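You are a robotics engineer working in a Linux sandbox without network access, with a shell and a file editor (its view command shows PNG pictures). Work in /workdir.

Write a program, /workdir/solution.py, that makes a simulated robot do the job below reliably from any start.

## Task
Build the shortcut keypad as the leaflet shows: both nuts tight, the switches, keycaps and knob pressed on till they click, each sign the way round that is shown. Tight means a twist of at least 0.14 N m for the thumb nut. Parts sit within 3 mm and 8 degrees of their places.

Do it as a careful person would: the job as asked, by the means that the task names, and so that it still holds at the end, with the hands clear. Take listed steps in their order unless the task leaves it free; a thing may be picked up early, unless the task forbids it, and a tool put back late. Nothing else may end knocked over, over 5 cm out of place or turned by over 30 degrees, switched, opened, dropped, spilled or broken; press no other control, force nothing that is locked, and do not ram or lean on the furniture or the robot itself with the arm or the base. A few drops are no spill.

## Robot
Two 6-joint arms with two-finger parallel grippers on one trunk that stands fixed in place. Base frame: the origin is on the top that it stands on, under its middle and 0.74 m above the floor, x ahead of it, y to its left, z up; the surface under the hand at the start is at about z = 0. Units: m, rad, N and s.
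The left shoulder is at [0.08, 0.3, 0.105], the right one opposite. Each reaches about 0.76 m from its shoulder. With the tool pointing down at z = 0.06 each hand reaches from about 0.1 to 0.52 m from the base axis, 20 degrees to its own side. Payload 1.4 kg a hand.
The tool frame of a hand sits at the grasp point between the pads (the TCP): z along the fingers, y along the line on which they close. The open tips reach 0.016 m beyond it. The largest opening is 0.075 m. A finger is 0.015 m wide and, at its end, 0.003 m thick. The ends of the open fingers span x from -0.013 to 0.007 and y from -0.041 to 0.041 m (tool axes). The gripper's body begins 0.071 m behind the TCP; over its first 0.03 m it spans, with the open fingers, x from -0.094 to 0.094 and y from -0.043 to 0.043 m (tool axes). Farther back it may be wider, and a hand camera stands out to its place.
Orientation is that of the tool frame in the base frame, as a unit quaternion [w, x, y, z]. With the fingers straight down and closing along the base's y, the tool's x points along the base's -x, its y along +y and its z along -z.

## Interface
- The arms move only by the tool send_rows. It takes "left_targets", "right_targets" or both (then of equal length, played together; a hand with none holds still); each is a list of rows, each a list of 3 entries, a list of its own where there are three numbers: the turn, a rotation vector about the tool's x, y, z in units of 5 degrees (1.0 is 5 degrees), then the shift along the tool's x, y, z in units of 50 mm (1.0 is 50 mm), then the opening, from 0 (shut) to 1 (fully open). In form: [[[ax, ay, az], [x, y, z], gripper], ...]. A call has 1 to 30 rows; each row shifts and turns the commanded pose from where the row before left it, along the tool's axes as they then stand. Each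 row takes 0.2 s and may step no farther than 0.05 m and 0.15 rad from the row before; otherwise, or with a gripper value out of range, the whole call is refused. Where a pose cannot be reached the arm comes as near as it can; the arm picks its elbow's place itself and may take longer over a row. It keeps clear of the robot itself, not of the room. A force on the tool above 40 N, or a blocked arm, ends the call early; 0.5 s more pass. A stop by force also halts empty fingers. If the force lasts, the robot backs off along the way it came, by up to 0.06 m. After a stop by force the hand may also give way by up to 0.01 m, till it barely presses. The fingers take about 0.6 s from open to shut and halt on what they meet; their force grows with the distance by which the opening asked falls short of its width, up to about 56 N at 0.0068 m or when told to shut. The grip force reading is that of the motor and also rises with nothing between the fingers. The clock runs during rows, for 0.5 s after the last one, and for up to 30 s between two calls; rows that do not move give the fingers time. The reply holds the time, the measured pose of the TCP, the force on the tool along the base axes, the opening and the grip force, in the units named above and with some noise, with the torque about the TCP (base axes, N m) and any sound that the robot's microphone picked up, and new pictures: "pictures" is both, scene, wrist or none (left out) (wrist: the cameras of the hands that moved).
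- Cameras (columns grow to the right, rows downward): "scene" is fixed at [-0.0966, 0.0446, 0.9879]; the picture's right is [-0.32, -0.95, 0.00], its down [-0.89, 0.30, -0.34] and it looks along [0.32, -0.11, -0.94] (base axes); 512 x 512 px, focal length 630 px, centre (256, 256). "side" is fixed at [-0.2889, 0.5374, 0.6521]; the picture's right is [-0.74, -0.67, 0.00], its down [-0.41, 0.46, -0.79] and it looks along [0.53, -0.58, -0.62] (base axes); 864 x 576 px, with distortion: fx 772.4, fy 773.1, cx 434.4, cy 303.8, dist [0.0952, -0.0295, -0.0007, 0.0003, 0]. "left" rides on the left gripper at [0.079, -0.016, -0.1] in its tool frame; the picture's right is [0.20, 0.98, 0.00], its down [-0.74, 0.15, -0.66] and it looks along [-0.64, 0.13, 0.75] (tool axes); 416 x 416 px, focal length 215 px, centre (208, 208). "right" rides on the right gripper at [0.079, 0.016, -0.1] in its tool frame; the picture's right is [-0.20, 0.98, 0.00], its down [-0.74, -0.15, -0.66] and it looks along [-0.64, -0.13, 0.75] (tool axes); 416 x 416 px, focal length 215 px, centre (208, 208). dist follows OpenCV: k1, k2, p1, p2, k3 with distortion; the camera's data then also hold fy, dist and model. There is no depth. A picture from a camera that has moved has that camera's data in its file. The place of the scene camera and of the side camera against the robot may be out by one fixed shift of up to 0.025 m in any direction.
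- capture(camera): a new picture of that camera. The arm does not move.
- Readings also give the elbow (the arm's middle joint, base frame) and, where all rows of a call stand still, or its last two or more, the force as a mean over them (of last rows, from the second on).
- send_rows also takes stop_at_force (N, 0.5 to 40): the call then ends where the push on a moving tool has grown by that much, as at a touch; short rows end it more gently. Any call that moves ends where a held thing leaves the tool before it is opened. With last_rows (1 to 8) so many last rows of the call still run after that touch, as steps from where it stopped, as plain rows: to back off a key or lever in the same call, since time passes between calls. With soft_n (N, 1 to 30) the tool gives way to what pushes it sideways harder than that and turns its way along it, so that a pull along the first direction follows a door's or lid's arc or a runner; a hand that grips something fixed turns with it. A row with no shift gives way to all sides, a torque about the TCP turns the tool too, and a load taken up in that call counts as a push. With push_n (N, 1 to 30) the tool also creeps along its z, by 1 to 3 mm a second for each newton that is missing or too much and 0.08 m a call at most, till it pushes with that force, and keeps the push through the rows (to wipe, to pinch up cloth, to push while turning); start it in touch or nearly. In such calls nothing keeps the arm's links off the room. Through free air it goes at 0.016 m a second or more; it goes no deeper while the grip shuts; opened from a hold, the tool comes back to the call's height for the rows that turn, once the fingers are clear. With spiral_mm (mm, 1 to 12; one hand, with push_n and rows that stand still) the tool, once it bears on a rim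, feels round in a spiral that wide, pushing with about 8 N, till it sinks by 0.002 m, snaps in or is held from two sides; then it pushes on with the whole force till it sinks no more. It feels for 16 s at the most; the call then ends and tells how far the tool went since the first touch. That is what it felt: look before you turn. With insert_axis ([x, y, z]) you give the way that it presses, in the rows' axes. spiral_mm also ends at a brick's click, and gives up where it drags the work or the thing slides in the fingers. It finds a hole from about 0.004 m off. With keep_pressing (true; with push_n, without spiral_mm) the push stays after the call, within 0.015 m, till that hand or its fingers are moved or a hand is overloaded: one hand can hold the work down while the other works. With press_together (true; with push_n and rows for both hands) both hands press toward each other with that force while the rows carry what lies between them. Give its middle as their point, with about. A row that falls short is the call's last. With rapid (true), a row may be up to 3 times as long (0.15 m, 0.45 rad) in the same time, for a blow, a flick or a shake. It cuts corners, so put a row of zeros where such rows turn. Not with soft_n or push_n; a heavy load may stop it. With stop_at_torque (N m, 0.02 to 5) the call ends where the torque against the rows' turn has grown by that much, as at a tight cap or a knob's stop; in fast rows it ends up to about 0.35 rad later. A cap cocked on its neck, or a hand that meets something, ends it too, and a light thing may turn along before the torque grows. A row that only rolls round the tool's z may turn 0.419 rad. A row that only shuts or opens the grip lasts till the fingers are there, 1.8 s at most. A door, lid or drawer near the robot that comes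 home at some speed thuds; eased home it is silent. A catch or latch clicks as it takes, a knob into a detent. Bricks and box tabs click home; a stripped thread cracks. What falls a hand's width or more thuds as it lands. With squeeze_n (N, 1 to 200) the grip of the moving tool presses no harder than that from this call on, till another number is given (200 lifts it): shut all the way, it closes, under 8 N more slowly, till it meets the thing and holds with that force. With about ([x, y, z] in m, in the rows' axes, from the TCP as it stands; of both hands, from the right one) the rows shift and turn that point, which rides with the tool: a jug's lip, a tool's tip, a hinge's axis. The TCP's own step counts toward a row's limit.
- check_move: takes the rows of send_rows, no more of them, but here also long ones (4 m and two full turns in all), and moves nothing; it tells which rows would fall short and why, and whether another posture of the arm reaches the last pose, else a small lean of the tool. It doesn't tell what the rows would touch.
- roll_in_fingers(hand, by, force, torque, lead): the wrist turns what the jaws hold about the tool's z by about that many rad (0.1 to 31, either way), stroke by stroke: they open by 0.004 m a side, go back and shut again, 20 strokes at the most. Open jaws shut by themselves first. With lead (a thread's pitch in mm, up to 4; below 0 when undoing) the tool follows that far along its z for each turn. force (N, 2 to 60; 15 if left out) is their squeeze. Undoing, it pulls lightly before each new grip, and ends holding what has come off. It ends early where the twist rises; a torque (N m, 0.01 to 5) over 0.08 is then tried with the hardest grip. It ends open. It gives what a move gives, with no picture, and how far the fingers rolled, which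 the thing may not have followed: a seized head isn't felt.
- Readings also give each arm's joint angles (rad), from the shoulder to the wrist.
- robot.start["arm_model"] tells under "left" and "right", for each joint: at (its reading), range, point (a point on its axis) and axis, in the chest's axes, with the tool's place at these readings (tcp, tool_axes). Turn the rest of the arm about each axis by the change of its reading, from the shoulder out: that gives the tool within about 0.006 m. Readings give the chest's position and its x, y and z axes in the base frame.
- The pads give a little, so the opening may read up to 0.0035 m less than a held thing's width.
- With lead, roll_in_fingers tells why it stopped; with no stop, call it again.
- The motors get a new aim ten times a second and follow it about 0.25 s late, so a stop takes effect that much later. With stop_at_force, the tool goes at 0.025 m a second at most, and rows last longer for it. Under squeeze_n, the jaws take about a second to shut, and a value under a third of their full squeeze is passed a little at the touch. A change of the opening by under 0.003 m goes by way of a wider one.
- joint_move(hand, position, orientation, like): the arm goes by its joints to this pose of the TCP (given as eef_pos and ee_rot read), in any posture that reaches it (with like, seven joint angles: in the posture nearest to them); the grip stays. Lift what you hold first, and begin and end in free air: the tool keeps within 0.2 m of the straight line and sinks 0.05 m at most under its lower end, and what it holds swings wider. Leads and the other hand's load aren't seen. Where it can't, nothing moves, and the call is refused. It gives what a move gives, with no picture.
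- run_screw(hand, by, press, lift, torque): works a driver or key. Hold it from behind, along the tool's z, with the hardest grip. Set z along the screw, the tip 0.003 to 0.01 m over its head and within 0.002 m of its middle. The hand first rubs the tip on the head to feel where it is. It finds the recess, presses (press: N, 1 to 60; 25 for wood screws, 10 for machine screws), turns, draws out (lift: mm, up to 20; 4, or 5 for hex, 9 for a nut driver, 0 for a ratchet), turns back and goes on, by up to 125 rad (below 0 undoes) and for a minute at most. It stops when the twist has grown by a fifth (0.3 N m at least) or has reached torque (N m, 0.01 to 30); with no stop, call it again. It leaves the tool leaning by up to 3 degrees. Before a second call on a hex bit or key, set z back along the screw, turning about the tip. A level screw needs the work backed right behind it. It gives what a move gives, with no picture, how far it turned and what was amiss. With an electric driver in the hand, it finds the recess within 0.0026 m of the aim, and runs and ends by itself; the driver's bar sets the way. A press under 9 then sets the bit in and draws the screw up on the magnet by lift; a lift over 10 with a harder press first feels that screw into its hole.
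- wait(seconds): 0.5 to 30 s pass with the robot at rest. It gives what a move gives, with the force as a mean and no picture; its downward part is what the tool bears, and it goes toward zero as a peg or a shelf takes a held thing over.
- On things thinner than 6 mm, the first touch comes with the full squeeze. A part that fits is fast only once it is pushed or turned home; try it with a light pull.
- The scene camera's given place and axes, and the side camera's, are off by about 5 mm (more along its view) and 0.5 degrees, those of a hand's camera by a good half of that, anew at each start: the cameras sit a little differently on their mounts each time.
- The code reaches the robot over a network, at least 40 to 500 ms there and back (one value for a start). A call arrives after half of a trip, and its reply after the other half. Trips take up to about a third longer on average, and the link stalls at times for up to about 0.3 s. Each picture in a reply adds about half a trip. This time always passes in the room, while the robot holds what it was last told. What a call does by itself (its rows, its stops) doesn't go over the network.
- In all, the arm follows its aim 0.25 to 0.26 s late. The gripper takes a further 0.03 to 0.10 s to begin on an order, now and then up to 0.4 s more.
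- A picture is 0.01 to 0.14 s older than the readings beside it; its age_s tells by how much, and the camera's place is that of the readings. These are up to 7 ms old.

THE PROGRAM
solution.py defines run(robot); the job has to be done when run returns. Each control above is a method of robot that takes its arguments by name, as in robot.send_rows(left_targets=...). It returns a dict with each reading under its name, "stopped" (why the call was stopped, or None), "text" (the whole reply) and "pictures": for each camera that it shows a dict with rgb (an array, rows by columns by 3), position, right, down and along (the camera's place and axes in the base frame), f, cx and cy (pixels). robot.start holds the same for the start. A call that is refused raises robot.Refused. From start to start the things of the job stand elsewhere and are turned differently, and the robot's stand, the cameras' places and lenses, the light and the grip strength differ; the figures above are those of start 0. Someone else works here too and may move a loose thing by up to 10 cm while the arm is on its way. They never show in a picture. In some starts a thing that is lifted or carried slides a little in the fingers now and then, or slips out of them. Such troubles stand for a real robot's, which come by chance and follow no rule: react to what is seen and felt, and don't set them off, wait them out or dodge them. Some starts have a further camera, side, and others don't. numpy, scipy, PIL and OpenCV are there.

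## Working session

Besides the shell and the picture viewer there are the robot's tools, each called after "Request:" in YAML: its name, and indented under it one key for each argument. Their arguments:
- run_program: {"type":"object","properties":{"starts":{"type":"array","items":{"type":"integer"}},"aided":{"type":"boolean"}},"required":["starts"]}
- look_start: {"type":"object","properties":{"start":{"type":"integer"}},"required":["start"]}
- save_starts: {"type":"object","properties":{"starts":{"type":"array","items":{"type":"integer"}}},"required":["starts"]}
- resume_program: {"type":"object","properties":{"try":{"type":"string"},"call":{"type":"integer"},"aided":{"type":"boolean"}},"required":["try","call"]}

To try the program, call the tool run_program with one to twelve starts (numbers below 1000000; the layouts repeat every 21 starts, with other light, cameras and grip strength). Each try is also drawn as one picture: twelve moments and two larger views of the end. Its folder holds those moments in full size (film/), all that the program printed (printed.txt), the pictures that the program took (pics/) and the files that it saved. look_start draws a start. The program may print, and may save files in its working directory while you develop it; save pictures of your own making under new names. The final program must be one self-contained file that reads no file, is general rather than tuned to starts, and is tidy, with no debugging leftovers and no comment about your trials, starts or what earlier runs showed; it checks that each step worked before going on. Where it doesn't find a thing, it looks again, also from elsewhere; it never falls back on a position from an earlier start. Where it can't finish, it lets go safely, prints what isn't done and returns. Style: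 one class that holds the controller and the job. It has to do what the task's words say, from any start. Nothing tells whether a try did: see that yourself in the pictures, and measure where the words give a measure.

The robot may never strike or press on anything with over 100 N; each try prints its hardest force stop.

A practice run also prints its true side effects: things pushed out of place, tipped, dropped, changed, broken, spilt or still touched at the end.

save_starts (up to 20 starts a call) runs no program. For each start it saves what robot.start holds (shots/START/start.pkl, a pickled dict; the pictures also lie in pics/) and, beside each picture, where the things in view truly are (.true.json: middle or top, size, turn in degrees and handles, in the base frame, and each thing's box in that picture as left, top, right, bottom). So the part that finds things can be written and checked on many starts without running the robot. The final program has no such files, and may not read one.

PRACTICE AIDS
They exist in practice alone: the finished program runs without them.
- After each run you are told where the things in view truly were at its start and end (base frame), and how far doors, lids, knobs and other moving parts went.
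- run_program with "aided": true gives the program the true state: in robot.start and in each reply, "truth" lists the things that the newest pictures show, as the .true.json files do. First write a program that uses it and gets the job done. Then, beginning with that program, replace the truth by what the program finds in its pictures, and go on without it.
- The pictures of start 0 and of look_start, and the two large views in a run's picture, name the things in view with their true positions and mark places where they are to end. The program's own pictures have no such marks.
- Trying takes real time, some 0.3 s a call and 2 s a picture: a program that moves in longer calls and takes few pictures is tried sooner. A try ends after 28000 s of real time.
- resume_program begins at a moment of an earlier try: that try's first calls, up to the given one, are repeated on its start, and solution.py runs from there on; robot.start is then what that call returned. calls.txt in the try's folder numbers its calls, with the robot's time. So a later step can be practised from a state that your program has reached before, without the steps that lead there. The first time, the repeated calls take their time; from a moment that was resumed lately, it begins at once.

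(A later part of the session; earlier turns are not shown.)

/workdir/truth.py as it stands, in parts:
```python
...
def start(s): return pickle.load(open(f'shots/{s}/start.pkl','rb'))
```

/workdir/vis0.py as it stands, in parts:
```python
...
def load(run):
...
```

Request:
run_program:
  starts: [400,401,402,403,404,405,406,407,408,409,410,411]

```text
start 400: the program ran to its end; ended at 1800 s after 1458 calls; force stops 0; side effects: none; picture: runs/072_start400/film.png
truly, at the start (base frame, m): keypad base middle [0.118, -0.071, 0.019], turned 93.0 degrees; circuit board middle [0.346, -0.059, 0.019], turned -87.0 degrees; switch plate middle [0.435, -0.059, 0.012], turned -91.0 degrees; thumb nut middle [0.439, 0.083, 0.007], turned -23.0 degrees; thumb nut middle [0.153, 0.262, 0.007], turned 134.0 degrees; red key switch middle [0.228, 0.185, 0.008], turned -138.0 degrees; blue key switch middle [0.187, -0.191, 0.008], turned -149.0 degrees; yellow key switch middle [0.242, -0.004, 0.008], turned 76.0 degrees; green key switch middle [0.333, 0.195, 0.008], turned -159.0 degrees; brown key switch middle [0.384, 0.224, 0.008], turned 126.0 degrees; teal keycap middle [0.031, -0.102, 0.006], turned 130.0 degrees; orange keycap middle [0.441, -0.281, 0.006], turned 76.0 degrees; purple keycap middle [0.195, -0.046, 0.006], turned 128.0 degrees; pink keycap middle [0.242, -0.353, 0.006], turned 48.0 degrees; cream keycap middle [0.286, -0.296, 0.006], turned -52.0 degrees; knurled knob middle [0.227, -0.131, 0.009], turned 48.0 degrees
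truly, at the end (base frame, m): keypad base middle [0.117, -0.069, 0.019], turned 93.0 degrees; circuit board middle [0.11, -0.07, 0.027], turned 93.0 degrees; switch plate middle [0.11, -0.07, 0.023], turned -87.0 degrees; thumb nut middle [0.115, -0.164, 0.032], turned 38.0 degrees; thumb nut middle [0.105, 0.025, 0.032], turned 39.0 degrees; red key switch middle [0.114, -0.13, 0.028], turned 3.0 degrees; blue key switch middle [0.112, -0.106, 0.028], turned -177.0 degrees; yellow key switch middle [0.111, -0.082, 0.028], turned 93.0 degrees; green key switch middle [0.11, -0.058, 0.028], turned -176.0 degrees; brown key switch middle [0.108, -0.034, 0.028], turned 93.0 degrees; teal keycap middle [0.114, -0.13, 0.037], turned 92.0 degrees; orange keycap middle [0.112, -0.106, 0.037], turned 92.0 degrees; purple keycap middle [0.111, -0.082, 0.037], turned 92.0 degrees; pink keycap middle [0.11, -0.058, 0.037], turned 93.0 degrees; cream keycap middle [0.108, -0.034, 0.037], turned 93.0 degrees; knurled knob middle [0.107, -0.01, 0.034], turned 53.0 degrees
The keypad is built.

start 401: the program ran to its end; ended at 1510 s after 940 calls; force stops 0; side effects: none; picture: runs/072_start401/film.png
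truly, at the start (base frame, m): keypad base middle [0.234, -0.091, 0.019], turned -98.0 degrees; circuit board middle [0.354, -0.097, 0.019], turned -87.0 degrees; switch plate middle [0.45, -0.099, 0.012], turned -83.0 degrees; thumb nut middle [0.293, 0.19, 0.007], turned 117.0 degrees; thumb nut middle [0.172, 0.1, 0.007], turned -40.0 degrees; red key switch middle [0.343, 0.067, 0.008], turned 141.0 degrees; blue key switch middle [0.152, -0.017, 0.008], turned 84.0 degrees; yellow key switch middle [0.224, 0.099, 0.008], turned 83.0 degrees; green key switch middle [0.44, 0.115, 0.008], turned 96.0 degrees; brown key switch middle [0.329, 0.243, 0.008], turned 48.0 degrees; teal keycap middle [0.147, -0.178, 0.006], turned 31.0 degrees; orange keycap middle [0.207, -0.33, 0.006], turned 109.0 degrees; purple keycap middle [0.094, -0.134, 0.006], turned 49.0 degrees; pink keycap middle [0.428, -0.251, 0.006], turned 31.0 degrees; cream keycap middle [0.338, -0.415, 0.006], turned -48.0 degrees; knurled knob middle [0.3, -0.303, 0.009], turned -97.0 degrees
truly, at the end (base frame, m): keypad base middle [0.233, -0.091, 0.019], turned -99.0 degrees; circuit board middle [0.24, -0.092, 0.027], turned -99.0 degrees; switch plate middle [0.24, -0.092, 0.023], turned -99.0 degrees; thumb nut middle [0.255, 0.002, 0.032], turned 74.0 degrees; thumb nut middle [0.225, -0.186, 0.032], turned -78.0 degrees; red key switch middle [0.249, -0.033, 0.028], turned 171.0 degrees; blue key switch middle [0.246, -0.057, 0.028], turned 81.0 degrees; yellow key switch middle [0.242, -0.08, 0.028], turned 171.0 degrees; green key switch middle [0.238, -0.104, 0.028], turned 81.0 degrees; brown key switch middle [0.234, -0.128, 0.028], turned -9.0 degrees; teal keycap middle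 [0.249, -0.033, 0.037], turned -99.0 degrees; orange keycap middle [0.246, -0.057, 0.037], turned -99.0 degrees; purple keycap middle [0.242, -0.08, 0.037], turned -99.0 degrees; pink keycap middle [0.238, -0.104, 0.037], turned -99.0 degrees; cream keycap middle [0.234, -0.128, 0.037], turned -100.0 degrees; knurled knob middle [0.231, -0.151, 0.034], turned -106.0 degrees
The keypad is built.

start 402: the program ran to its end; ended at 1244 s after 736 calls; force stops 0; side effects: none; picture: runs/072_start402/film.png
truly, at the start (base frame, m): keypad base middle [0.215, -0.013, 0.019], turned -87.0 degrees; circuit board middle [0.343, 0.266, 0.009], turned 151.0 degrees; switch plate middle [0.399, -0.056, 0.012], turned -88.0 degrees; thumb nut middle [0.297, 0.13, 0.007], turned -127.0 degrees; thumb nut middle [0.247, 0.15, 0.007], turned -113.0 degrees; red key switch middle [0.347, 0.103, 0.008], turned 162.0 degrees; blue key switch middle [0.14, -0.02, 0.008], turned 60.0 degrees; yellow key switch middle [-0.004, 0.209, 0.008], turned -40.0 degrees; green key switch middle [0.285, 0.035, 0.008], turned -79.0 degrees; brown key switch middle [0.158, 0.153, 0.008], turned 165.0 degrees; teal keycap middle [0.36, -0.271, 0.006], turned -172.0 degrees; orange keycap middle [0.285, 0.07, 0.006], turned 109.0 degrees; purple keycap middle [0.121, -0.098, 0.006], turned 162.0 degrees; pink keycap middle [0.04, -0.077, 0.006], turned 85.0 degrees; cream keycap middle [0.248, -0.26, 0.006], turned -138.0 degrees; knurled knob middle [0.15, -0.26, 0.009], turned 16.0 degrees
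truly, at the end (base frame, m): keypad base middle [0.215, -0.013, 0.019], turned -87.0 degrees; circuit board middle [0.222, -0.013, 0.027], turned -87.0 degrees; switch plate middle [0.222, -0.012, 0.023], turned -87.0 degrees; thumb nut middle [0.218, 0.082, 0.032], turned -148.0 degrees; thumb nut middle [0.226, -0.108, 0.032], turned -142.0 degrees; red key switch middle [0.347, 0.103, 0.008], turned 162.0 degrees; blue key switch middle [0.14, -0.02, 0.008], turned 60.0 degrees; yellow key switch middle [-0.087, 0.264, 0.008], turned -43.0 degrees; green key switch middle [0.285, 0.035, 0.008], turned -79.0 degrees; brown key switch middle [0.158, 0.153, 0.008], turned 165.0 degrees; teal keycap middle [0.36, -0.271, 0.006], turned -172.0 degrees; orange keycap middle [0.285, 0.07, 0.006], turned 109.0 degrees; purple keycap middle [0.121, -0.098, 0.006], turned 162.0 degrees; pink keycap middle [0.04, -0.077, 0.006], turned 85.0 degrees; cream keycap middle [0.248, -0.26, 0.006], turned -138.0 degrees; knurled knob middle [0.15, -0.26, 0.009], turned 16.0 degrees
Stopped: the yellow switch is nowhere to be seen
Not done: yellow switch, blue switch, red switch, green switch, brown switch, teal keycap, orange keycap, purple keycap, pink keycap, cream keycap, knob

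start 403: the program ran to its end; ended at 1387 s after 1076 calls; force stops 0; side effects: none; picture: runs/072_start403/film.png
truly, at the start (base frame, m): keypad base middle [0.197, -0.121, 0.019], turned -1.0 degrees; circuit board middle [0.377, 0.032, 0.015], turned -106.0 degrees; switch plate middle [0.419, -0.099, 0.012], turned -89.0 degrees; thumb nut middle [0.237, 0.086, 0.007], turned 18.0 degrees; thumb nut middle [0.295, 0.24, 0.007], turned 139.0 degrees; red key switch middle [0.125, -0.007, 0.008], turned 159.0 degrees; blue key switch middle [0.282, -0.271, 0.008], turned -159.0 degrees; yellow key switch middle [0.288, -0.045, 0.008], turned -152.0 degrees; green key switch middle [0.107, 0.137, 0.008], turned 30.0 degrees; brown key switch middle [0.298, 0.002, 0.008], turned 175.0 degrees; teal keycap middle [0.123, -0.385, 0.006], turned 31.0 degrees; orange keycap middle [0.171, -0.305, 0.006], turned -69.0 degrees; purple keycap middle [0.247, -0.031, 0.006], turned -33.0 degrees; pink keycap middle [0.144, -0.261, 0.006], turned -88.0 degrees; cream keycap middle [0.178, -0.216, 0.006], turned 90.0 degrees; knurled knob middle [0.225, -0.36, 0.009], turned -159.0 degrees
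truly, at the end (base frame, m): keypad base middle [0.197, -0.121, 0.019], turned -1.0 degrees; circuit board middle [0.197, -0.114, 0.027], turned -1.0 degrees; switch plate middle [0.197, -0.114, 0.023], turned 179.0 degrees; thumb nut middle [0.102, -0.113, 0.032], turned -14.0 degrees; thumb nut middle [0.292, -0.115, 0.032], turned 104.0 degrees; red key switch middle [0.137, -0.113, 0.028], turned 89.0 degrees; blue key switch middle [0.161, -0.114, 0.028], turned 179.0 degrees; yellow key switch middle [0.185, -0.114, 0.028], turned 179.0 degrees; green key switch middle [0.209, -0.114, 0.028], turned -1.0 degrees; brown key switch middle [0.233, -0.115, 0.028], turned 179.0 degrees; teal keycap middle [0.137, -0.113, 0.037], turned -1.0 degrees; orange keycap middle [0.161, -0.114, 0.037], turned -1.0 degrees; purple keycap middle [0.185, -0.114, 0.037], turned -1.0 degrees; pink keycap middle [0.209, -0.114, 0.037], turned -1.0 degrees; cream keycap middle [0.233, -0.115, 0.037], turned 0.0 degrees; knurled knob middle [0.257, -0.115, 0.034], turned -164.0 degrees
The keypad is built.

start 404: the program ran to its end; ended at 1946 s after 1203 calls; force stops 0; side effects: none; picture: runs/072_start404/film.png
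truly, at the start (base frame, m): keypad base middle [0.226, 0.323, 0.019], turned -85.0 degrees; circuit board middle [0.166, 0.101, 0.009], turned -148.0 degrees; switch plate middle [0.44, 0.339, 0.012], turned -89.0 degrees; thumb nut middle [0.312, 0.394, 0.007], turned -63.0 degrees; thumb nut middle [0.329, 0.445, 0.007], turned 32.0 degrees; red key switch middle [0.363, 0.407, 0.008], turned 175.0 degrees; blue key switch middle [0.269, 0.542, 0.008], turned 44.0 degrees; yellow key switch middle [0.028, 0.488, 0.008], turned 165.0 degrees; green key switch middle [0.416, 0.571, 0.008], turned -122.0 degrees; brown key switch middle [0.143, 0.243, 0.008], turned 34.0 degrees; teal keycap middle [0.381, 0.151, 0.006], turned -118.0 degrees; orange keycap middle [0.413, 0.023, 0.006], turned 80.0 degrees; purple keycap middle [0.302, 0.027, 0.006], turned -105.0 degrees; pink keycap middle [0.11, 0.376, 0.006], turned 3.0 degrees; cream keycap middle [0.435, 0.146, 0.006], turned -101.0 degrees; knurled knob middle [0.336, 0.145, 0.009], turned -81.0 degrees
truly, at the end (base frame, m): keypad base middle [0.225, 0.323, 0.019], turned -85.0 degrees; circuit board middle [0.232, 0.324, 0.027], turned -85.0 degrees; switch plate middle [0.232, 0.324, 0.023], turned -85.0 degrees; thumb nut middle [0.241, 0.229, 0.032], turned -94.0 degrees; thumb nut middle [0.223, 0.418, 0.032], turned 4.0 degrees; red key switch middle [0.227, 0.383, 0.028], turned 95.0 degrees; blue key switch middle [0.229, 0.359, 0.028], turned 6.0 degrees; yellow key switch middle [0.231, 0.335, 0.028], turned 97.0 degrees; green key switch middle [0.233, 0.312, 0.028], turned -176.0 degrees; brown key switch middle [0.236, 0.288, 0.028], turned 95.0 degrees; teal keycap middle [0.227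, 0.383, 0.037], turned -84.0 degrees; orange keycap middle [0.229, 0.359, 0.037], turned -85.0 degrees; purple keycap middle [0.231, 0.335, 0.037], turned -84.0 degrees; pink keycap middle [0.233, 0.312, 0.037], turned -85.0 degrees; cream keycap middle [0.236, 0.288, 0.037], turned -84.0 degrees; knurled knob middle [0.238, 0.264, 0.034], turned -45.0 degrees
The keypad is built.

start 405: the program ran to its end; ended at 1478 s after 1033 calls; force stops 0; side effects: none; picture: runs/072_start405/film.png
truly, at the start (base frame, m): keypad base middle [0.263, -0.046, 0.019], turned -93.0 degrees; circuit board middle [0.347, 0.0, 0.019], turned -90.0 degrees; switch plate middle [0.42, 0.008, 0.012], turned -87.0 degrees; thumb nut middle [0.12, 0.158, 0.007], turned 100.0 degrees; thumb nut middle [0.134, 0.327, 0.007], turned 157.0 degrees; red key switch middle [0.296, 0.275, 0.008], turned -45.0 degrees; blue key switch middle [0.35, 0.2, 0.008], turned -9.0 degrees; yellow key switch middle [0.171, 0.258, 0.008], turned -158.0 degrees; green key switch middle [0.338, 0.135, 0.008], turned 4.0 degrees; brown key switch middle [0.147, 0.081, 0.008], turned 124.0 degrees; teal keycap middle [0.099, -0.16, 0.006], turned -95.0 degrees; orange keycap middle [0.155, -0.298, 0.006], turned -67.0 degrees; purple keycap middle [0.289, 0.137, 0.006], turned -104.0 degrees; pink keycap middle [0.059, -0.102, 0.006], turned -94.0 degrees; cream keycap middle [0.139, -0.062, 0.006], turned -23.0 degrees; knurled knob middle [0.242, -0.22, 0.009], turned -172.0 degrees
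truly, at the end (base frame, m): keypad base middle [0.263, -0.046, 0.019], turned -93.0 degrees; circuit board middle [0.27, -0.046, 0.027], turned -93.0 degrees; switch plate middle [0.27, -0.046, 0.023], turned -93.0 degrees; thumb nut middle [0.276, 0.049, 0.032], turned 36.0 degrees; thumb nut middle [0.264, -0.141, 0.032], turned -51.0 degrees; red key switch middle [0.273, 0.014, 0.028], turned -94.0 degrees; blue key switch middle [0.272, -0.01, 0.028], turned -3.0 degrees; yellow key switch middle [0.271, -0.034, 0.028], turned 177.0 degrees; green key switch middle [0.269, -0.058, 0.028], turned -3.0 degrees; brown key switch middle [0.268, -0.082, 0.028], turned 177.0 degrees; teal keycap middle [0.273, 0.014, 0.037], turned -93.0 degrees; orange keycap middle [0.272, -0.01, 0.037], turned -93.0 degrees; purple keycap middle [0.271, -0.034, 0.037], turned -94.0 degrees; pink keycap middle [0.269, -0.058, 0.037], turned -93.0 degrees; cream keycap middle [0.268, -0.082, 0.037], turned -93.0 degrees; knurled knob middle [0.267, -0.106, 0.034], turned -103.0 degrees
Trying again: the fingers missed the orange keycap
Trying again: the fingers missed the knob
The keypad is built.

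start 406: the program ran to its end; ended at 1760 s after 1108 calls; force stops 0; side effects: none; picture: runs/072_start406/film.png
truly, at the start (base frame, m): keypad base middle [0.248, 0.164, 0.019], turned -88.0 degrees; circuit board middle [0.362, 0.27, 0.018], turned 74.0 degrees; switch plate middle [0.424, 0.194, 0.012], turned -97.0 degrees; thumb nut middle [0.11, 0.218, 0.007], turned -30.0 degrees; thumb nut middle [0.165, 0.267, 0.007], turned -56.0 degrees; red key switch middle [0.158, 0.127, 0.008], turned 171.0 degrees; blue key switch middle [0.222, 0.328, 0.008], turned -24.0 degrees; yellow key switch middle [0.398, 0.485, 0.008], turned 75.0 degrees; green key switch middle [0.451, 0.34, 0.008], turned -58.0 degrees; brown key switch middle [0.183, 0.445, 0.008], turned -142.0 degrees; teal keycap middle [0.317, 0.036, 0.006], turned 131.0 degrees; orange keycap middle [0.249, 0.0, 0.006], turned 75.0 degrees; purple keycap middle [0.401, -0.021, 0.006], turned -180.0 degrees; pink keycap middle [0.221, -0.098, 0.006], turned 108.0 degrees; cream keycap middle [0.046, 0.159, 0.006], turned -148.0 degrees; knurled knob middle [0.119, -0.013, 0.009], turned 148.0 degrees
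truly, at the end (base frame, m): keypad base middle [0.248, 0.164, 0.019], turned -88.0 degrees; circuit board middle [0.255, 0.164, 0.027], turned -89.0 degrees; switch plate middle [0.255, 0.164, 0.023], turned -89.0 degrees; thumb nut middle [0.252, 0.259, 0.032], turned -8.0 degrees; thumb nut middle [0.257, 0.069, 0.032], turned -97.0 degrees; red key switch middle [0.253, 0.224, 0.028], turned -89.0 degrees; blue key switch middle [0.254, 0.2, 0.028], turned -89.0 degrees; yellow key switch middle [0.255, 0.176, 0.028], turned 1.0 degrees; green key switch middle [0.255, 0.152, 0.028], turned -89.0 degrees; brown key switch middle [0.256, 0.128, 0.028], turned -180.0 degrees; teal keycap middle [0.253, 0.224, 0.037], turned -87.0 degrees; orange keycap middle [0.254, 0.2, 0.037], turned -88.0 degrees; purple keycap middle [0.255, 0.176, 0.037], turned -89.0 degrees; pink keycap middle [0.255, 0.152, 0.037], turned -88.0 degrees; cream keycap middle [0.256, 0.128, 0.037], turned -88.0 degrees; knurled knob middle [0.256, 0.104, 0.034], turned 148.0 degrees
Trying again: the fingers missed the teal keycap
The keypad is built.

start 407: the program ran to its end; ended at 1272 s after 907 calls; force stops 0; side effects: none; picture: runs/072_start407/film.png
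truly, at the start (base frame, m): keypad base middle [0.245, -0.097, 0.019], turned -88.0 degrees; circuit board middle [0.347, -0.05, 0.019], turned -90.0 degrees; switch plate middle [0.444, -0.081, 0.012], turned -91.0 degrees; thumb nut middle [0.156, -0.057, 0.007], turned -140.0 degrees; thumb nut middle [0.171, 0.258, 0.007], turned -149.0 degrees; red key switch middle [0.336, 0.105, 0.008], turned 78.0 degrees; blue key switch middle [0.416, 0.086, 0.008], turned 12.0 degrees; yellow key switch middle [0.044, 0.104, 0.008], turned 140.0 degrees; green key switch middle [0.457, 0.051, 0.008], turned 83.0 degrees; brown key switch middle [0.306, 0.195, 0.008], turned 145.0 degrees; teal keycap middle [0.415, -0.248, 0.006], turned -149.0 degrees; orange keycap middle [0.226, -0.363, 0.006], turned 136.0 degrees; purple keycap middle [0.317, -0.233, 0.006], turned 66.0 degrees; pink keycap middle [0.149, -0.106, 0.006], turned -177.0 degrees; cream keycap middle [0.37, -0.318, 0.006], turned 175.0 degrees; knurled knob middle [0.249, -0.278, 0.009], turned 130.0 degrees
truly, at the end (base frame, m): keypad base middle [0.244, -0.097, 0.019], turned -88.0 degrees; circuit board middle [0.252, -0.096, 0.027], turned -88.0 degrees; switch plate middle [0.251, -0.096, 0.023], turned -88.0 degrees; thumb nut middle [0.255, -0.191, 0.032], turned -177.0 degrees; thumb nut middle [0.248, -0.002, 0.032], turned 178.0 degrees; red key switch middle [0.249, -0.036, 0.028], turned 92.0 degrees; blue key switch middle [0.25, -0.06, 0.028], turned -88.0 degrees; yellow key switch middle [0.251, -0.084, 0.028], turned 92.0 degrees; green key switch middle [0.252, -0.108, 0.028], turned -178.0 degrees; brown key switch middle [0.253, -0.132, 0.028], turned -88.0 degrees;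 teal keycap middle [0.249, -0.036, 0.037], turned -88.0 degrees; orange keycap middle [0.25, -0.06, 0.037], turned -88.0 degrees; purple keycap middle [0.251, -0.084, 0.037], turned -88.0 degrees; pink keycap middle [0.252, -0.108, 0.037], turned -88.0 degrees; cream keycap middle [0.253, -0.132, 0.037], turned -88.0 degrees; knurled knob middle [0.254, -0.156, 0.034], turned 131.0 degrees
The keypad is built.

start 408: the program ran to its end; ended at 1199 s after 861 calls; force stops 0; side effects: none; picture: runs/072_start408/film.png
truly, at the start (base frame, m): keypad base middle [0.239, -0.114, 0.019], turned -91.0 degrees; circuit board middle [0.366, 0.194, 0.009], turned 88.0 degrees; switch plate middle [0.436, -0.097, 0.012], turned -99.0 degrees; thumb nut middle [0.271, 0.144, 0.007], turned 61.0 degrees; thumb nut middle [0.21, 0.037, 0.007], turned 147.0 degrees; red key switch middle [0.13, 0.013, 0.008], turned -80.0 degrees; blue key switch middle [0.282, 0.034, 0.008], turned 146.0 degrees; yellow key switch middle [0.132, -0.058, 0.008], turned -81.0 degrees; green key switch middle [0.196, 0.185, 0.008], turned 50.0 degrees; brown key switch middle [0.152, 0.129, 0.008], turned 8.0 degrees; teal keycap middle [0.388, -0.314, 0.006], turned -107.0 degrees; orange keycap middle [0.15, -0.184, 0.006], turned -102.0 degrees; purple keycap middle [0.172, -0.233, 0.006], turned -76.0 degrees; pink keycap middle [0.166, -0.32, 0.006], turned 54.0 degrees; cream keycap middle [0.295, -0.338, 0.006], turned 145.0 degrees; knurled knob middle [0.338, -0.175, 0.009], turned -53.0 degrees
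truly, at the end (base frame, m): keypad base middle [0.239, -0.114, 0.019], turned -91.0 degrees; circuit board middle [0.246, -0.114, 0.027], turned -91.0 degrees; switch plate middle [0.246, -0.114, 0.023], turned -91.0 degrees; thumb nut middle [0.245, -0.209, 0.032], turned 21.0 degrees; thumb nut middle [0.248, -0.019, 0.032], turned 118.0 degrees; red key switch middle [0.247, -0.054, 0.028], turned -91.0 degrees; blue key switch middle [0.247, -0.078, 0.028], turned 179.0 degrees; yellow key switch middle [0.246, -0.102, 0.028], turned -91.0 degrees; green key switch middle [0.246, -0.126, 0.028], turned 179.0 degrees; brown key switch middle [0.246, -0.15, 0.028], turned -91.0 degrees; teal keycap middle [0.247, -0.054, 0.037], turned -91.0 degrees; orange keycap middle [0.247, -0.078, 0.037], turned -90.0 degrees; purple keycap middle [0.246, -0.102, 0.037], turned -91.0 degrees; pink keycap middle [0.246, -0.126, 0.037], turned -91.0 degrees; cream keycap middle [0.246, -0.15, 0.037], turned -91.0 degrees; knurled knob middle [0.245, -0.174, 0.034], turned -55.0 degrees
The keypad is built.

start 409: the program ran to its end; ended at 1659 s after 1195 calls; force stops 0; side effects: none; picture: runs/072_start409/film.png
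truly, at the start (base frame, m): keypad base middle [0.246, 0.096, 0.019], turned -91.0 degrees; circuit board middle [0.38, 0.178, 0.017], turned 73.0 degrees; switch plate middle [0.429, 0.093, 0.012], turned -93.0 degrees; thumb nut middle [0.239, 0.367, 0.007], turned -111.0 degrees; thumb nut middle [0.116, 0.243, 0.007], turned 99.0 degrees; red key switch middle [0.231, 0.43, 0.008], turned -119.0 degrees; blue key switch middle [0.3, 0.349, 0.008], turned 20.0 degrees; yellow key switch middle [0.219, 0.242, 0.008], turned 117.0 degrees; green key switch middle [0.151, 0.341, 0.008], turned 16.0 degrees; brown key switch middle [0.27, 0.307, 0.008], turned -2.0 degrees; teal keycap middle [0.195, -0.076, 0.006], turned 63.0 degrees; orange keycap middle [0.23, -0.237, 0.006], turned -108.0 degrees; purple keycap middle [0.078, -0.132, 0.006], turned -36.0 degrees; pink keycap middle [0.321, -0.15, 0.006], turned 155.0 degrees; cream keycap middle [0.277, -0.095, 0.006], turned 152.0 degrees; knurled knob middle [0.351, -0.073, 0.009], turned 125.0 degrees
truly, at the end (base frame, m): keypad base middle [0.245, 0.096, 0.019], turned -91.0 degrees; circuit board middle [0.252, 0.096, 0.027], turned -91.0 degrees; switch plate middle [0.252, 0.096, 0.023], turned -91.0 degrees; thumb nut middle [0.253, 0.191, 0.032], turned -146.0 degrees; thumb nut middle [0.25, 0.001, 0.032], turned 136.0 degrees; red key switch middle [0.253, 0.156, 0.028], turned 180.0 degrees; blue key switch middle [0.253, 0.132, 0.028], turned -2.0 degrees; yellow key switch middle [0.252, 0.108, 0.028], turned 89.0 degrees; green key switch middle [0.252, 0.084, 0.028], turned 89.0 degrees; brown key switch middle [0.251, 0.06, 0.028], turned -1.0 degrees; teal keycap middle [0.253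, 0.156, 0.037], turned -89.0 degrees; orange keycap middle [0.253, 0.132, 0.037], turned -90.0 degrees; purple keycap middle [0.252, 0.108, 0.037], turned -91.0 degrees; pink keycap middle [0.252, 0.084, 0.037], turned -91.0 degrees; cream keycap middle [0.251, 0.06, 0.037], turned -91.0 degrees; knurled knob middle [0.251, 0.036, 0.034], turned 123.0 degrees
The keypad is built.

start 410: the program ran to its end; ended at 1736 s after 1197 calls; force stops 0; side effects: none; picture: runs/072_start410/film.png
truly, at the start (base frame, m): keypad base middle [0.232, -0.081, 0.019], turned -77.0 degrees; circuit board middle [0.352, -0.102, 0.019], turned -95.0 degrees; switch plate middle [0.455, -0.108, 0.01], turned -85.0 degrees; thumb nut middle [0.045, 0.073, 0.007], turned 32.0 degrees; thumb nut middle [0.341, 0.089, 0.007], turned -116.0 degrees; red key switch middle [0.234, -0.259, 0.008], turned -53.0 degrees; blue key switch middle [0.417, 0.141, 0.008], turned -136.0 degrees; yellow key switch middle [0.312, 0.141, 0.008], turned -30.0 degrees; green key switch middle [0.104, 0.176, 0.008], turned -142.0 degrees; brown key switch middle [0.16, 0.108, 0.008], turned 77.0 degrees; teal keycap middle [0.137, -0.035, 0.006], turned 95.0 degrees; orange keycap middle [0.26, -0.38, 0.006], turned 161.0 degrees; purple keycap middle [0.139, -0.246, 0.006], turned -72.0 degrees; pink keycap middle [0.289, -0.229, 0.006], turned 1.0 degrees; cream keycap middle [0.397, -0.317, 0.006], turned -53.0 degrees; knurled knob middle [0.116, -0.15, 0.009], turned -84.0 degrees
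truly, at the end (base frame, m): keypad base middle [0.231, -0.081, 0.019], turned -77.0 degrees; circuit board middle [0.238, -0.08, 0.027], turned -77.0 degrees; switch plate middle [0.238, -0.08, 0.023], turned -77.0 degrees; thumb nut middle [0.26, -0.172, 0.032], turned -45.0 degrees; thumb nut middle [0.217, 0.013, 0.032], turned -136.0 degrees; red key switch middle [0.225, -0.022, 0.028], turned -77.0 degrees; blue key switch middle [0.23, -0.045, 0.028], turned -167.0 degrees; yellow key switch middle [0.236, -0.068, 0.028], turned -77.0 degrees; green key switch middle [0.241, -0.092, 0.028], turned -77.0 degrees; brown key switch middle [0.246, -0.115, 0.028], turned 13.0 degrees; teal keycap middle [0.225, -0.022, 0.037], turned -77.0 degrees; orange keycap middle [0.23, -0.045, 0.037], turned -77.0 degrees; purple keycap middle [0.236, -0.068, 0.037], turned -78.0 degrees; pink keycap middle [0.241, -0.092, 0.037], turned -76.0 degrees; cream keycap middle [0.246, -0.115, 0.037], turned -77.0 degrees; knurled knob middle [0.252, -0.139, 0.034], turned -129.0 degrees
Trying again: the fingers missed the plate
Trying again: the green switch is not between the fingers
Trying again: the fingers do not come down beside the green switch
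Trying again: the green switch is not between the fingers
Trying again: the purple keycap is not between the fingers
The keypad is built.

start 411: the program ran to its end; ended at 1531 s after 858 calls; force stops 0; side effects: none; picture: runs/072_start411/film.png
truly, at the start (base frame, m): keypad base middle [0.266, 0.108, 0.019], turned -88.0 degrees; circuit board middle [0.35, 0.091, 0.019], turned -93.0 degrees; switch plate middle [0.427, 0.1, 0.012], turned -90.0 degrees; thumb nut middle [0.27, 0.317, 0.007], turned 86.0 degrees; thumb nut middle [0.172, 0.367, 0.007], turned -2.0 degrees; red key switch middle [0.192, 0.245, 0.008], turned 68.0 degrees; blue key switch middle [0.414, 0.313, 0.008], turned -66.0 degrees; yellow key switch middle [0.274, 0.262, 0.008], turned 55.0 degrees; green key switch middle [0.325, 0.375, 0.008], turned -124.0 degrees; brown key switch middle [0.368, 0.376, 0.008], turned 18.0 degrees; teal keycap middle [0.161, 0.078, 0.006], turned -172.0 degrees; orange keycap middle [0.143, 0.145, 0.006], turned 105.0 degrees; purple keycap middle [0.332, -0.051, 0.006], turned 90.0 degrees; pink keycap middle [0.104, 0.096, 0.006], turned -47.0 degrees; cream keycap middle [0.068, -0.136, 0.006], turned 161.0 degrees; knurled knob middle [0.149, -0.084, 0.009], turned 171.0 degrees
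truly, at the end (base frame, m): keypad base middle [0.266, 0.108, 0.019], turned -88.0 degrees; circuit board middle [0.273, 0.108, 0.027], turned -89.0 degrees; switch plate middle [0.273, 0.108, 0.023], turned -89.0 degrees; thumb nut middle [0.27, 0.203, 0.032], turned 54.0 degrees; thumb nut middle [0.275, 0.013, 0.032], turned -33.0 degrees; red key switch middle [0.271, 0.168, 0.028], turned 91.0 degrees; blue key switch middle [0.272, 0.144, 0.028], turned -89.0 degrees; yellow key switch middle [0.272, 0.12, 0.028], turned 91.0 degrees; green key switch middle [0.273, 0.096, 0.028], turned -178.0 degrees; brown key switch middle [0.273, 0.072, 0.028], turned 1.0 degrees; teal keycap middle [0.271, 0.168, 0.037], turned -89.0 degrees; orange keycap middle [0.272, 0.144, 0.037], turned -89.0 degrees; purple keycap middle [0.272, 0.12, 0.037], turned -89.0 degrees; pink keycap middle [0.273, 0.096, 0.037], turned -89.0 degrees; cream keycap middle [0.273, 0.072, 0.037], turned -89.0 degrees; knurled knob middle [0.274, 0.048, 0.034], turned 170.0 degrees
The keypad is built.
```

View /workdir/runs/072_start402/film.png

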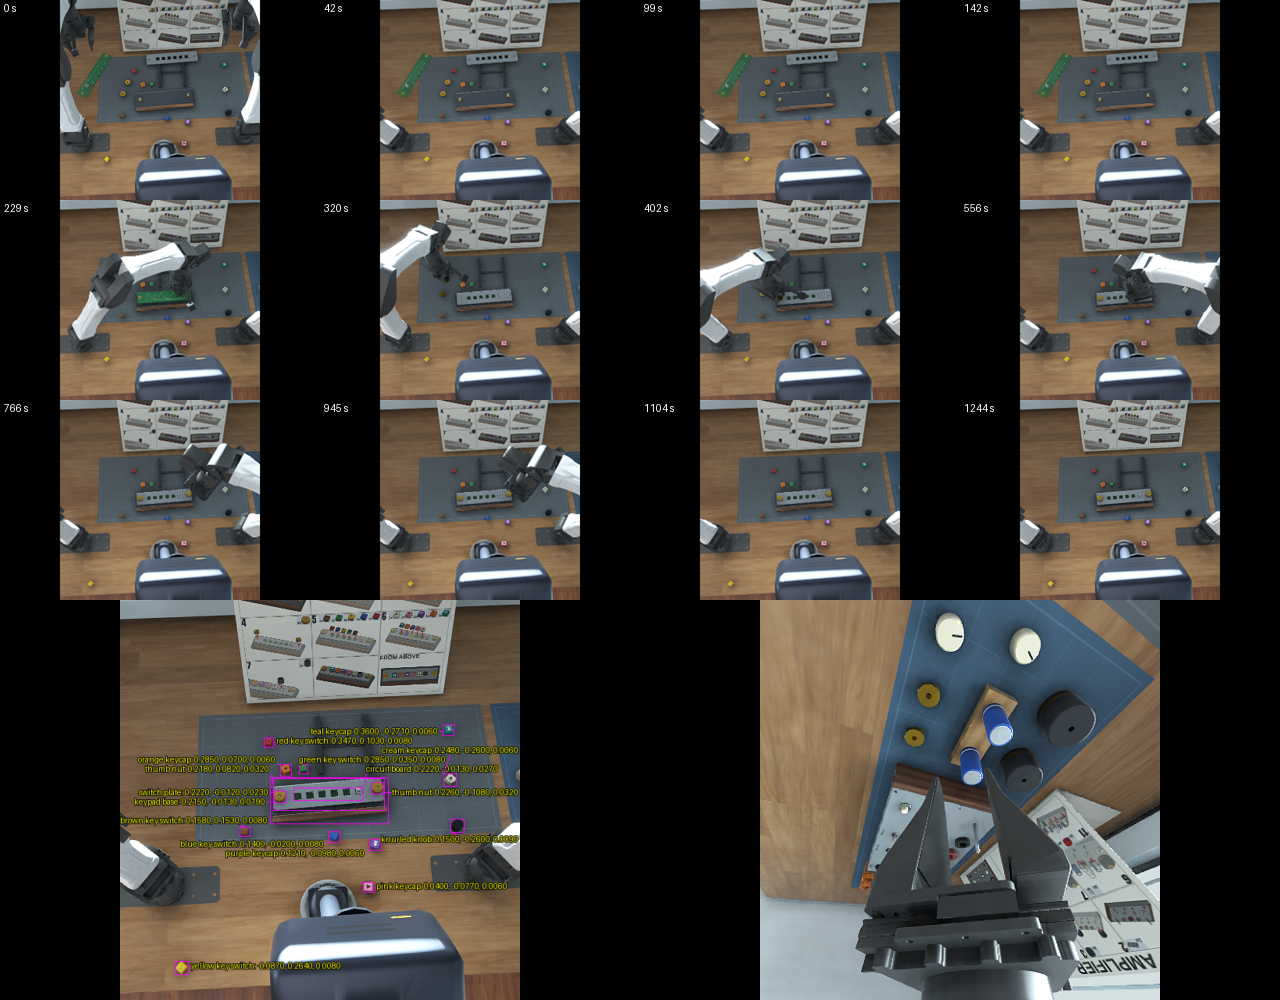

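View /workdir/runs/072_start410/film.png

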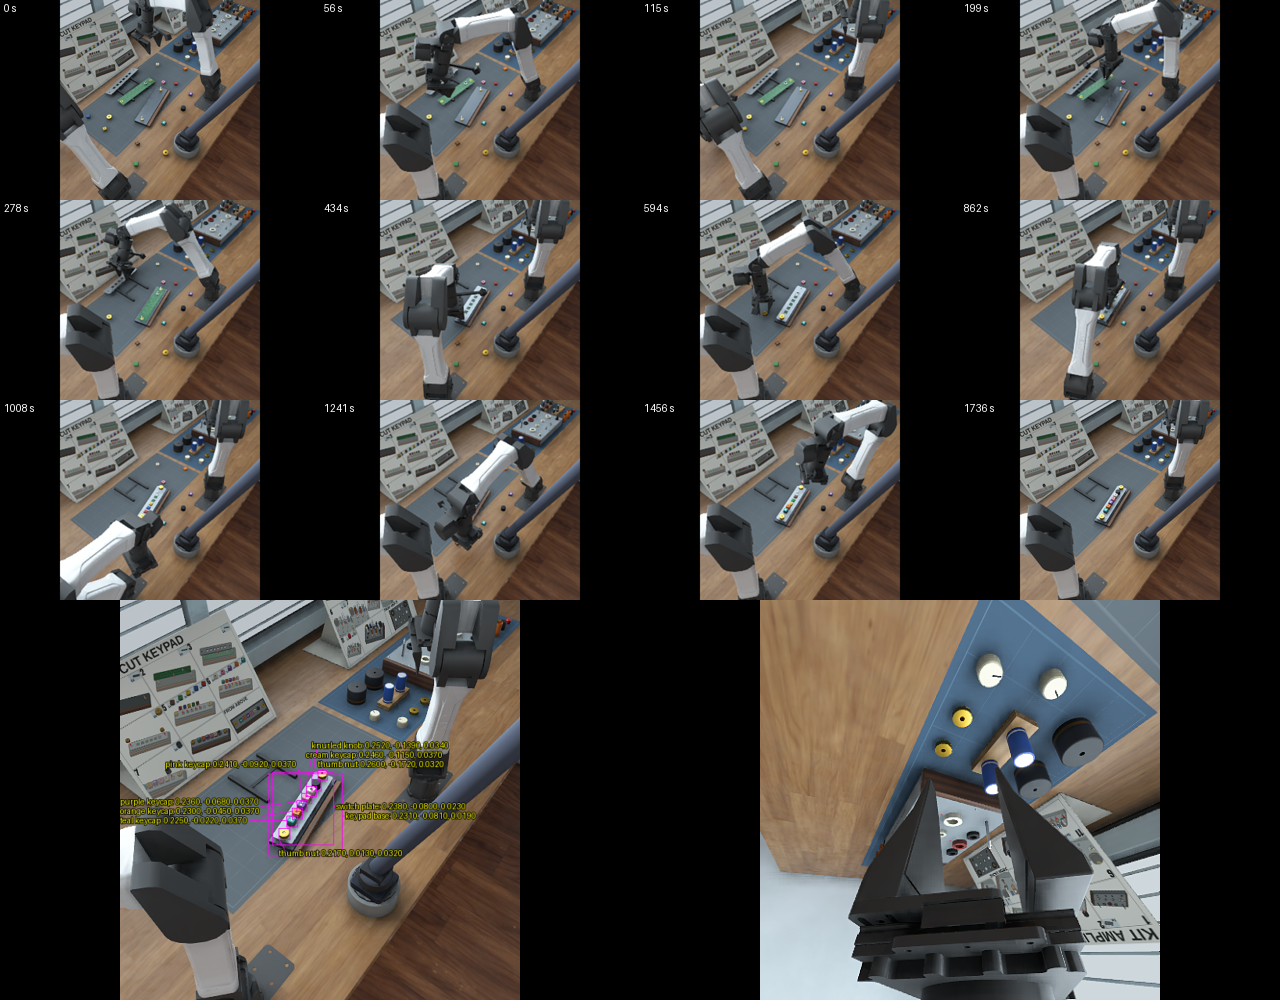

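```bash
cd /workdir; ls runs/072_start402 runs/072_start402/film; ls runs/072_start402/pics | wc -l; head -5 runs/072_start402/calls.txt | cut -c1-300; tail -5 runs/072_start402/calls.txt | cut -c1-300; python - <<'E'
import pickle,glob
s=pickle.load(open(glob.glob('shots/*/start.pkl')[0],'rb'))
for k in('left','right'): print(s['arm_model'][k]['range'], s['arm_model'][k]['point'][0])
E
df -h /workdir | tail -1
```

```text
runs/072_start402:
calls.txt
film
film.png
pics
printed.txt
solution.py

runs/072_start402/film:
00_0s.png
01_42s.png
02_99s.png
03_142s.png
04_229s.png
05_320s.png
06_402s.png
07_556s.png
08_766s.png
09_945s.png
10_1104s.png
11_1244s.png
438
1 1.1 s send_rows
2 3.7 s send_rows
3 4.9 s send_rows
4 7.5 s send_rows
5 11.1 s send_rows
732 1236.2 s send_rows
733 1236.7 s check_move
734 1238.8 s send_rows
735 1240.5 s check_move
736 1243.7 s send_rows
[[-2.58309, 3.01942], [-1.53589, 2.05949], [0.0, 0.0], [0.03491, 3.05433], [-1.53589, 1.53589], [0.03491, 3.10669], [-2.05949, 2.05949]] [0.06, 0.3, -0.0409]
[[-2.58309, 3.01942], [-1.53589, 2.05949], [0.0, 0.0], [0.03491, 3.05433], [-1.53589, 1.53589], [0.03491, 3.10669], [-2.05949, 2.05949]] [0.06, -0.3, -0.0409]
/dev/vda        252G   15G   67G  19% /
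```

```bash
cd /workdir && ls runs | awk -F_ '{print $1}' | uniq -c | tail -22 | tr '\n' ' '; ls *.py | tr '\n' ' '; ls runs/070_start301; python - <<'E'
import pickle
L=pickle.load(open('runs/070_start301/log.pkl','rb'))
for n,k,x in L[600:]:
    if x.get('truth'):
        for t in x['truth'][:4]: print(t)
        break
E
```

```text
      1 050       1 051       1 052      12 053       1 054       1 055       1 056       1 057      12 058      12 059       4 060      12 061       8 062       2 063       4 064       2 065       2 066      11 067       8 068       8 069      12 070      12 072 a1.py a10.py a11.py a12.py a13.py a14.py a15.py a16.py a17.py a18.py a19.py a2.py a20.py a21.py a22.py a23.py a24.py a25.py a26.py a27.py a3.py a4.py a5.py a6.py a7.py a8.py a9.py ba.py base.py c1.py c2.py c3.py cal.py calib0.py ctl.py dev.py dv.py e1.py e2.py e3.py e4.py e5.py e6.py ed.py exp059.py exp061.py exp062.py exp064.py exp065.py exp067.py exp068.py exp069.py exp070.py fake.py fin.py final.py final_071.py g1.py g2.py g3.py g4.py g5.py g6.py g7.py hop.py hs.py hs2.py hs3.py kp.py last.py lg.py lg2.py lr.py mont.py o1.py p1.py p2.py p3.py p4.py p5.py q1.py q2.py q3.py q4.py q5.py q6.py q7.py q8.py rp.py rs.py sm.py solution.py t1.py t10.py t11.py t12.py t13.py t14.py t15.py t16.py t17.py t18.py t19.py t2.py t20.py t21.py t22.py t3.py t4.py t5.py t6.py t7.py t8.py t9.py truth.py u1.py u2.py v1.py v2.py v3.py vf.py vis0.py w1.py w10.py w11.py w12.py w13.py w14.py w15.py w16.py w2.py w3.py w4.py w5.py w6.py w7.py w8.py w9.py x1.py x2.py x3.py y1.py y2.py y3.py y4.py y5.py z1.py z10.py z11.py z12.py z13.py z14.py z15.py z16.py z17.py z18.py z19.py z2.py z3.py z4.py z5.py z6.py z7.py z8.py z9.py calls.txt
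cp_blue_switch.pkl
cp_board.pkl
cp_brown_switch.pkl
cp_cream_keycap.pkl
cp_first_nut.pkl
cp_green_switch.pkl
cp_knob.pkl
cp_orange_keycap.pkl
cp_pink_keycap.pkl
cp_plate.pkl
cp_purple_keycap.pkl
cp_red_switch.pkl
cp_second_nut.pkl
cp_teal_keycap.pkl
cp_yellow_switch.pkl
film
film.png
fits.pkl
log.pkl
log.txt
pics
printed.txt
solution.py
state.pkl
{'name': 'keypad base', 'centre': [0.248, 0.164, 0.019], 'size': [0.226, 0.074, 0.037], 'yaw': -88.0, 'tilt': 0, 'foot_top_z': [0.0, 0.037]}
{'name': 'circuit board', 'centre': [0.255, 0.164, 0.027], 'size': [0.21, 0.044, 0.018], 'yaw': -88.0, 'tilt': 0, 'foot_top_z': [0.018, 0.036]}
{'name': 'switch plate', 'centre': [0.254, 0.164, 0.023], 'size': [0.214, 0.048, 0.004], 'yaw': -88.0, 'tilt': 0, 'foot_top_z': [0.021, 0.025]}
{'name': 'thumb nut', 'centre': [0.252, 0.259, 0.032], 'size': [0.02, 0.02, 0.013], 'yaw': 2.0, 'tilt': 0, 'foot_top_z': [0.025, 0.038]}
```

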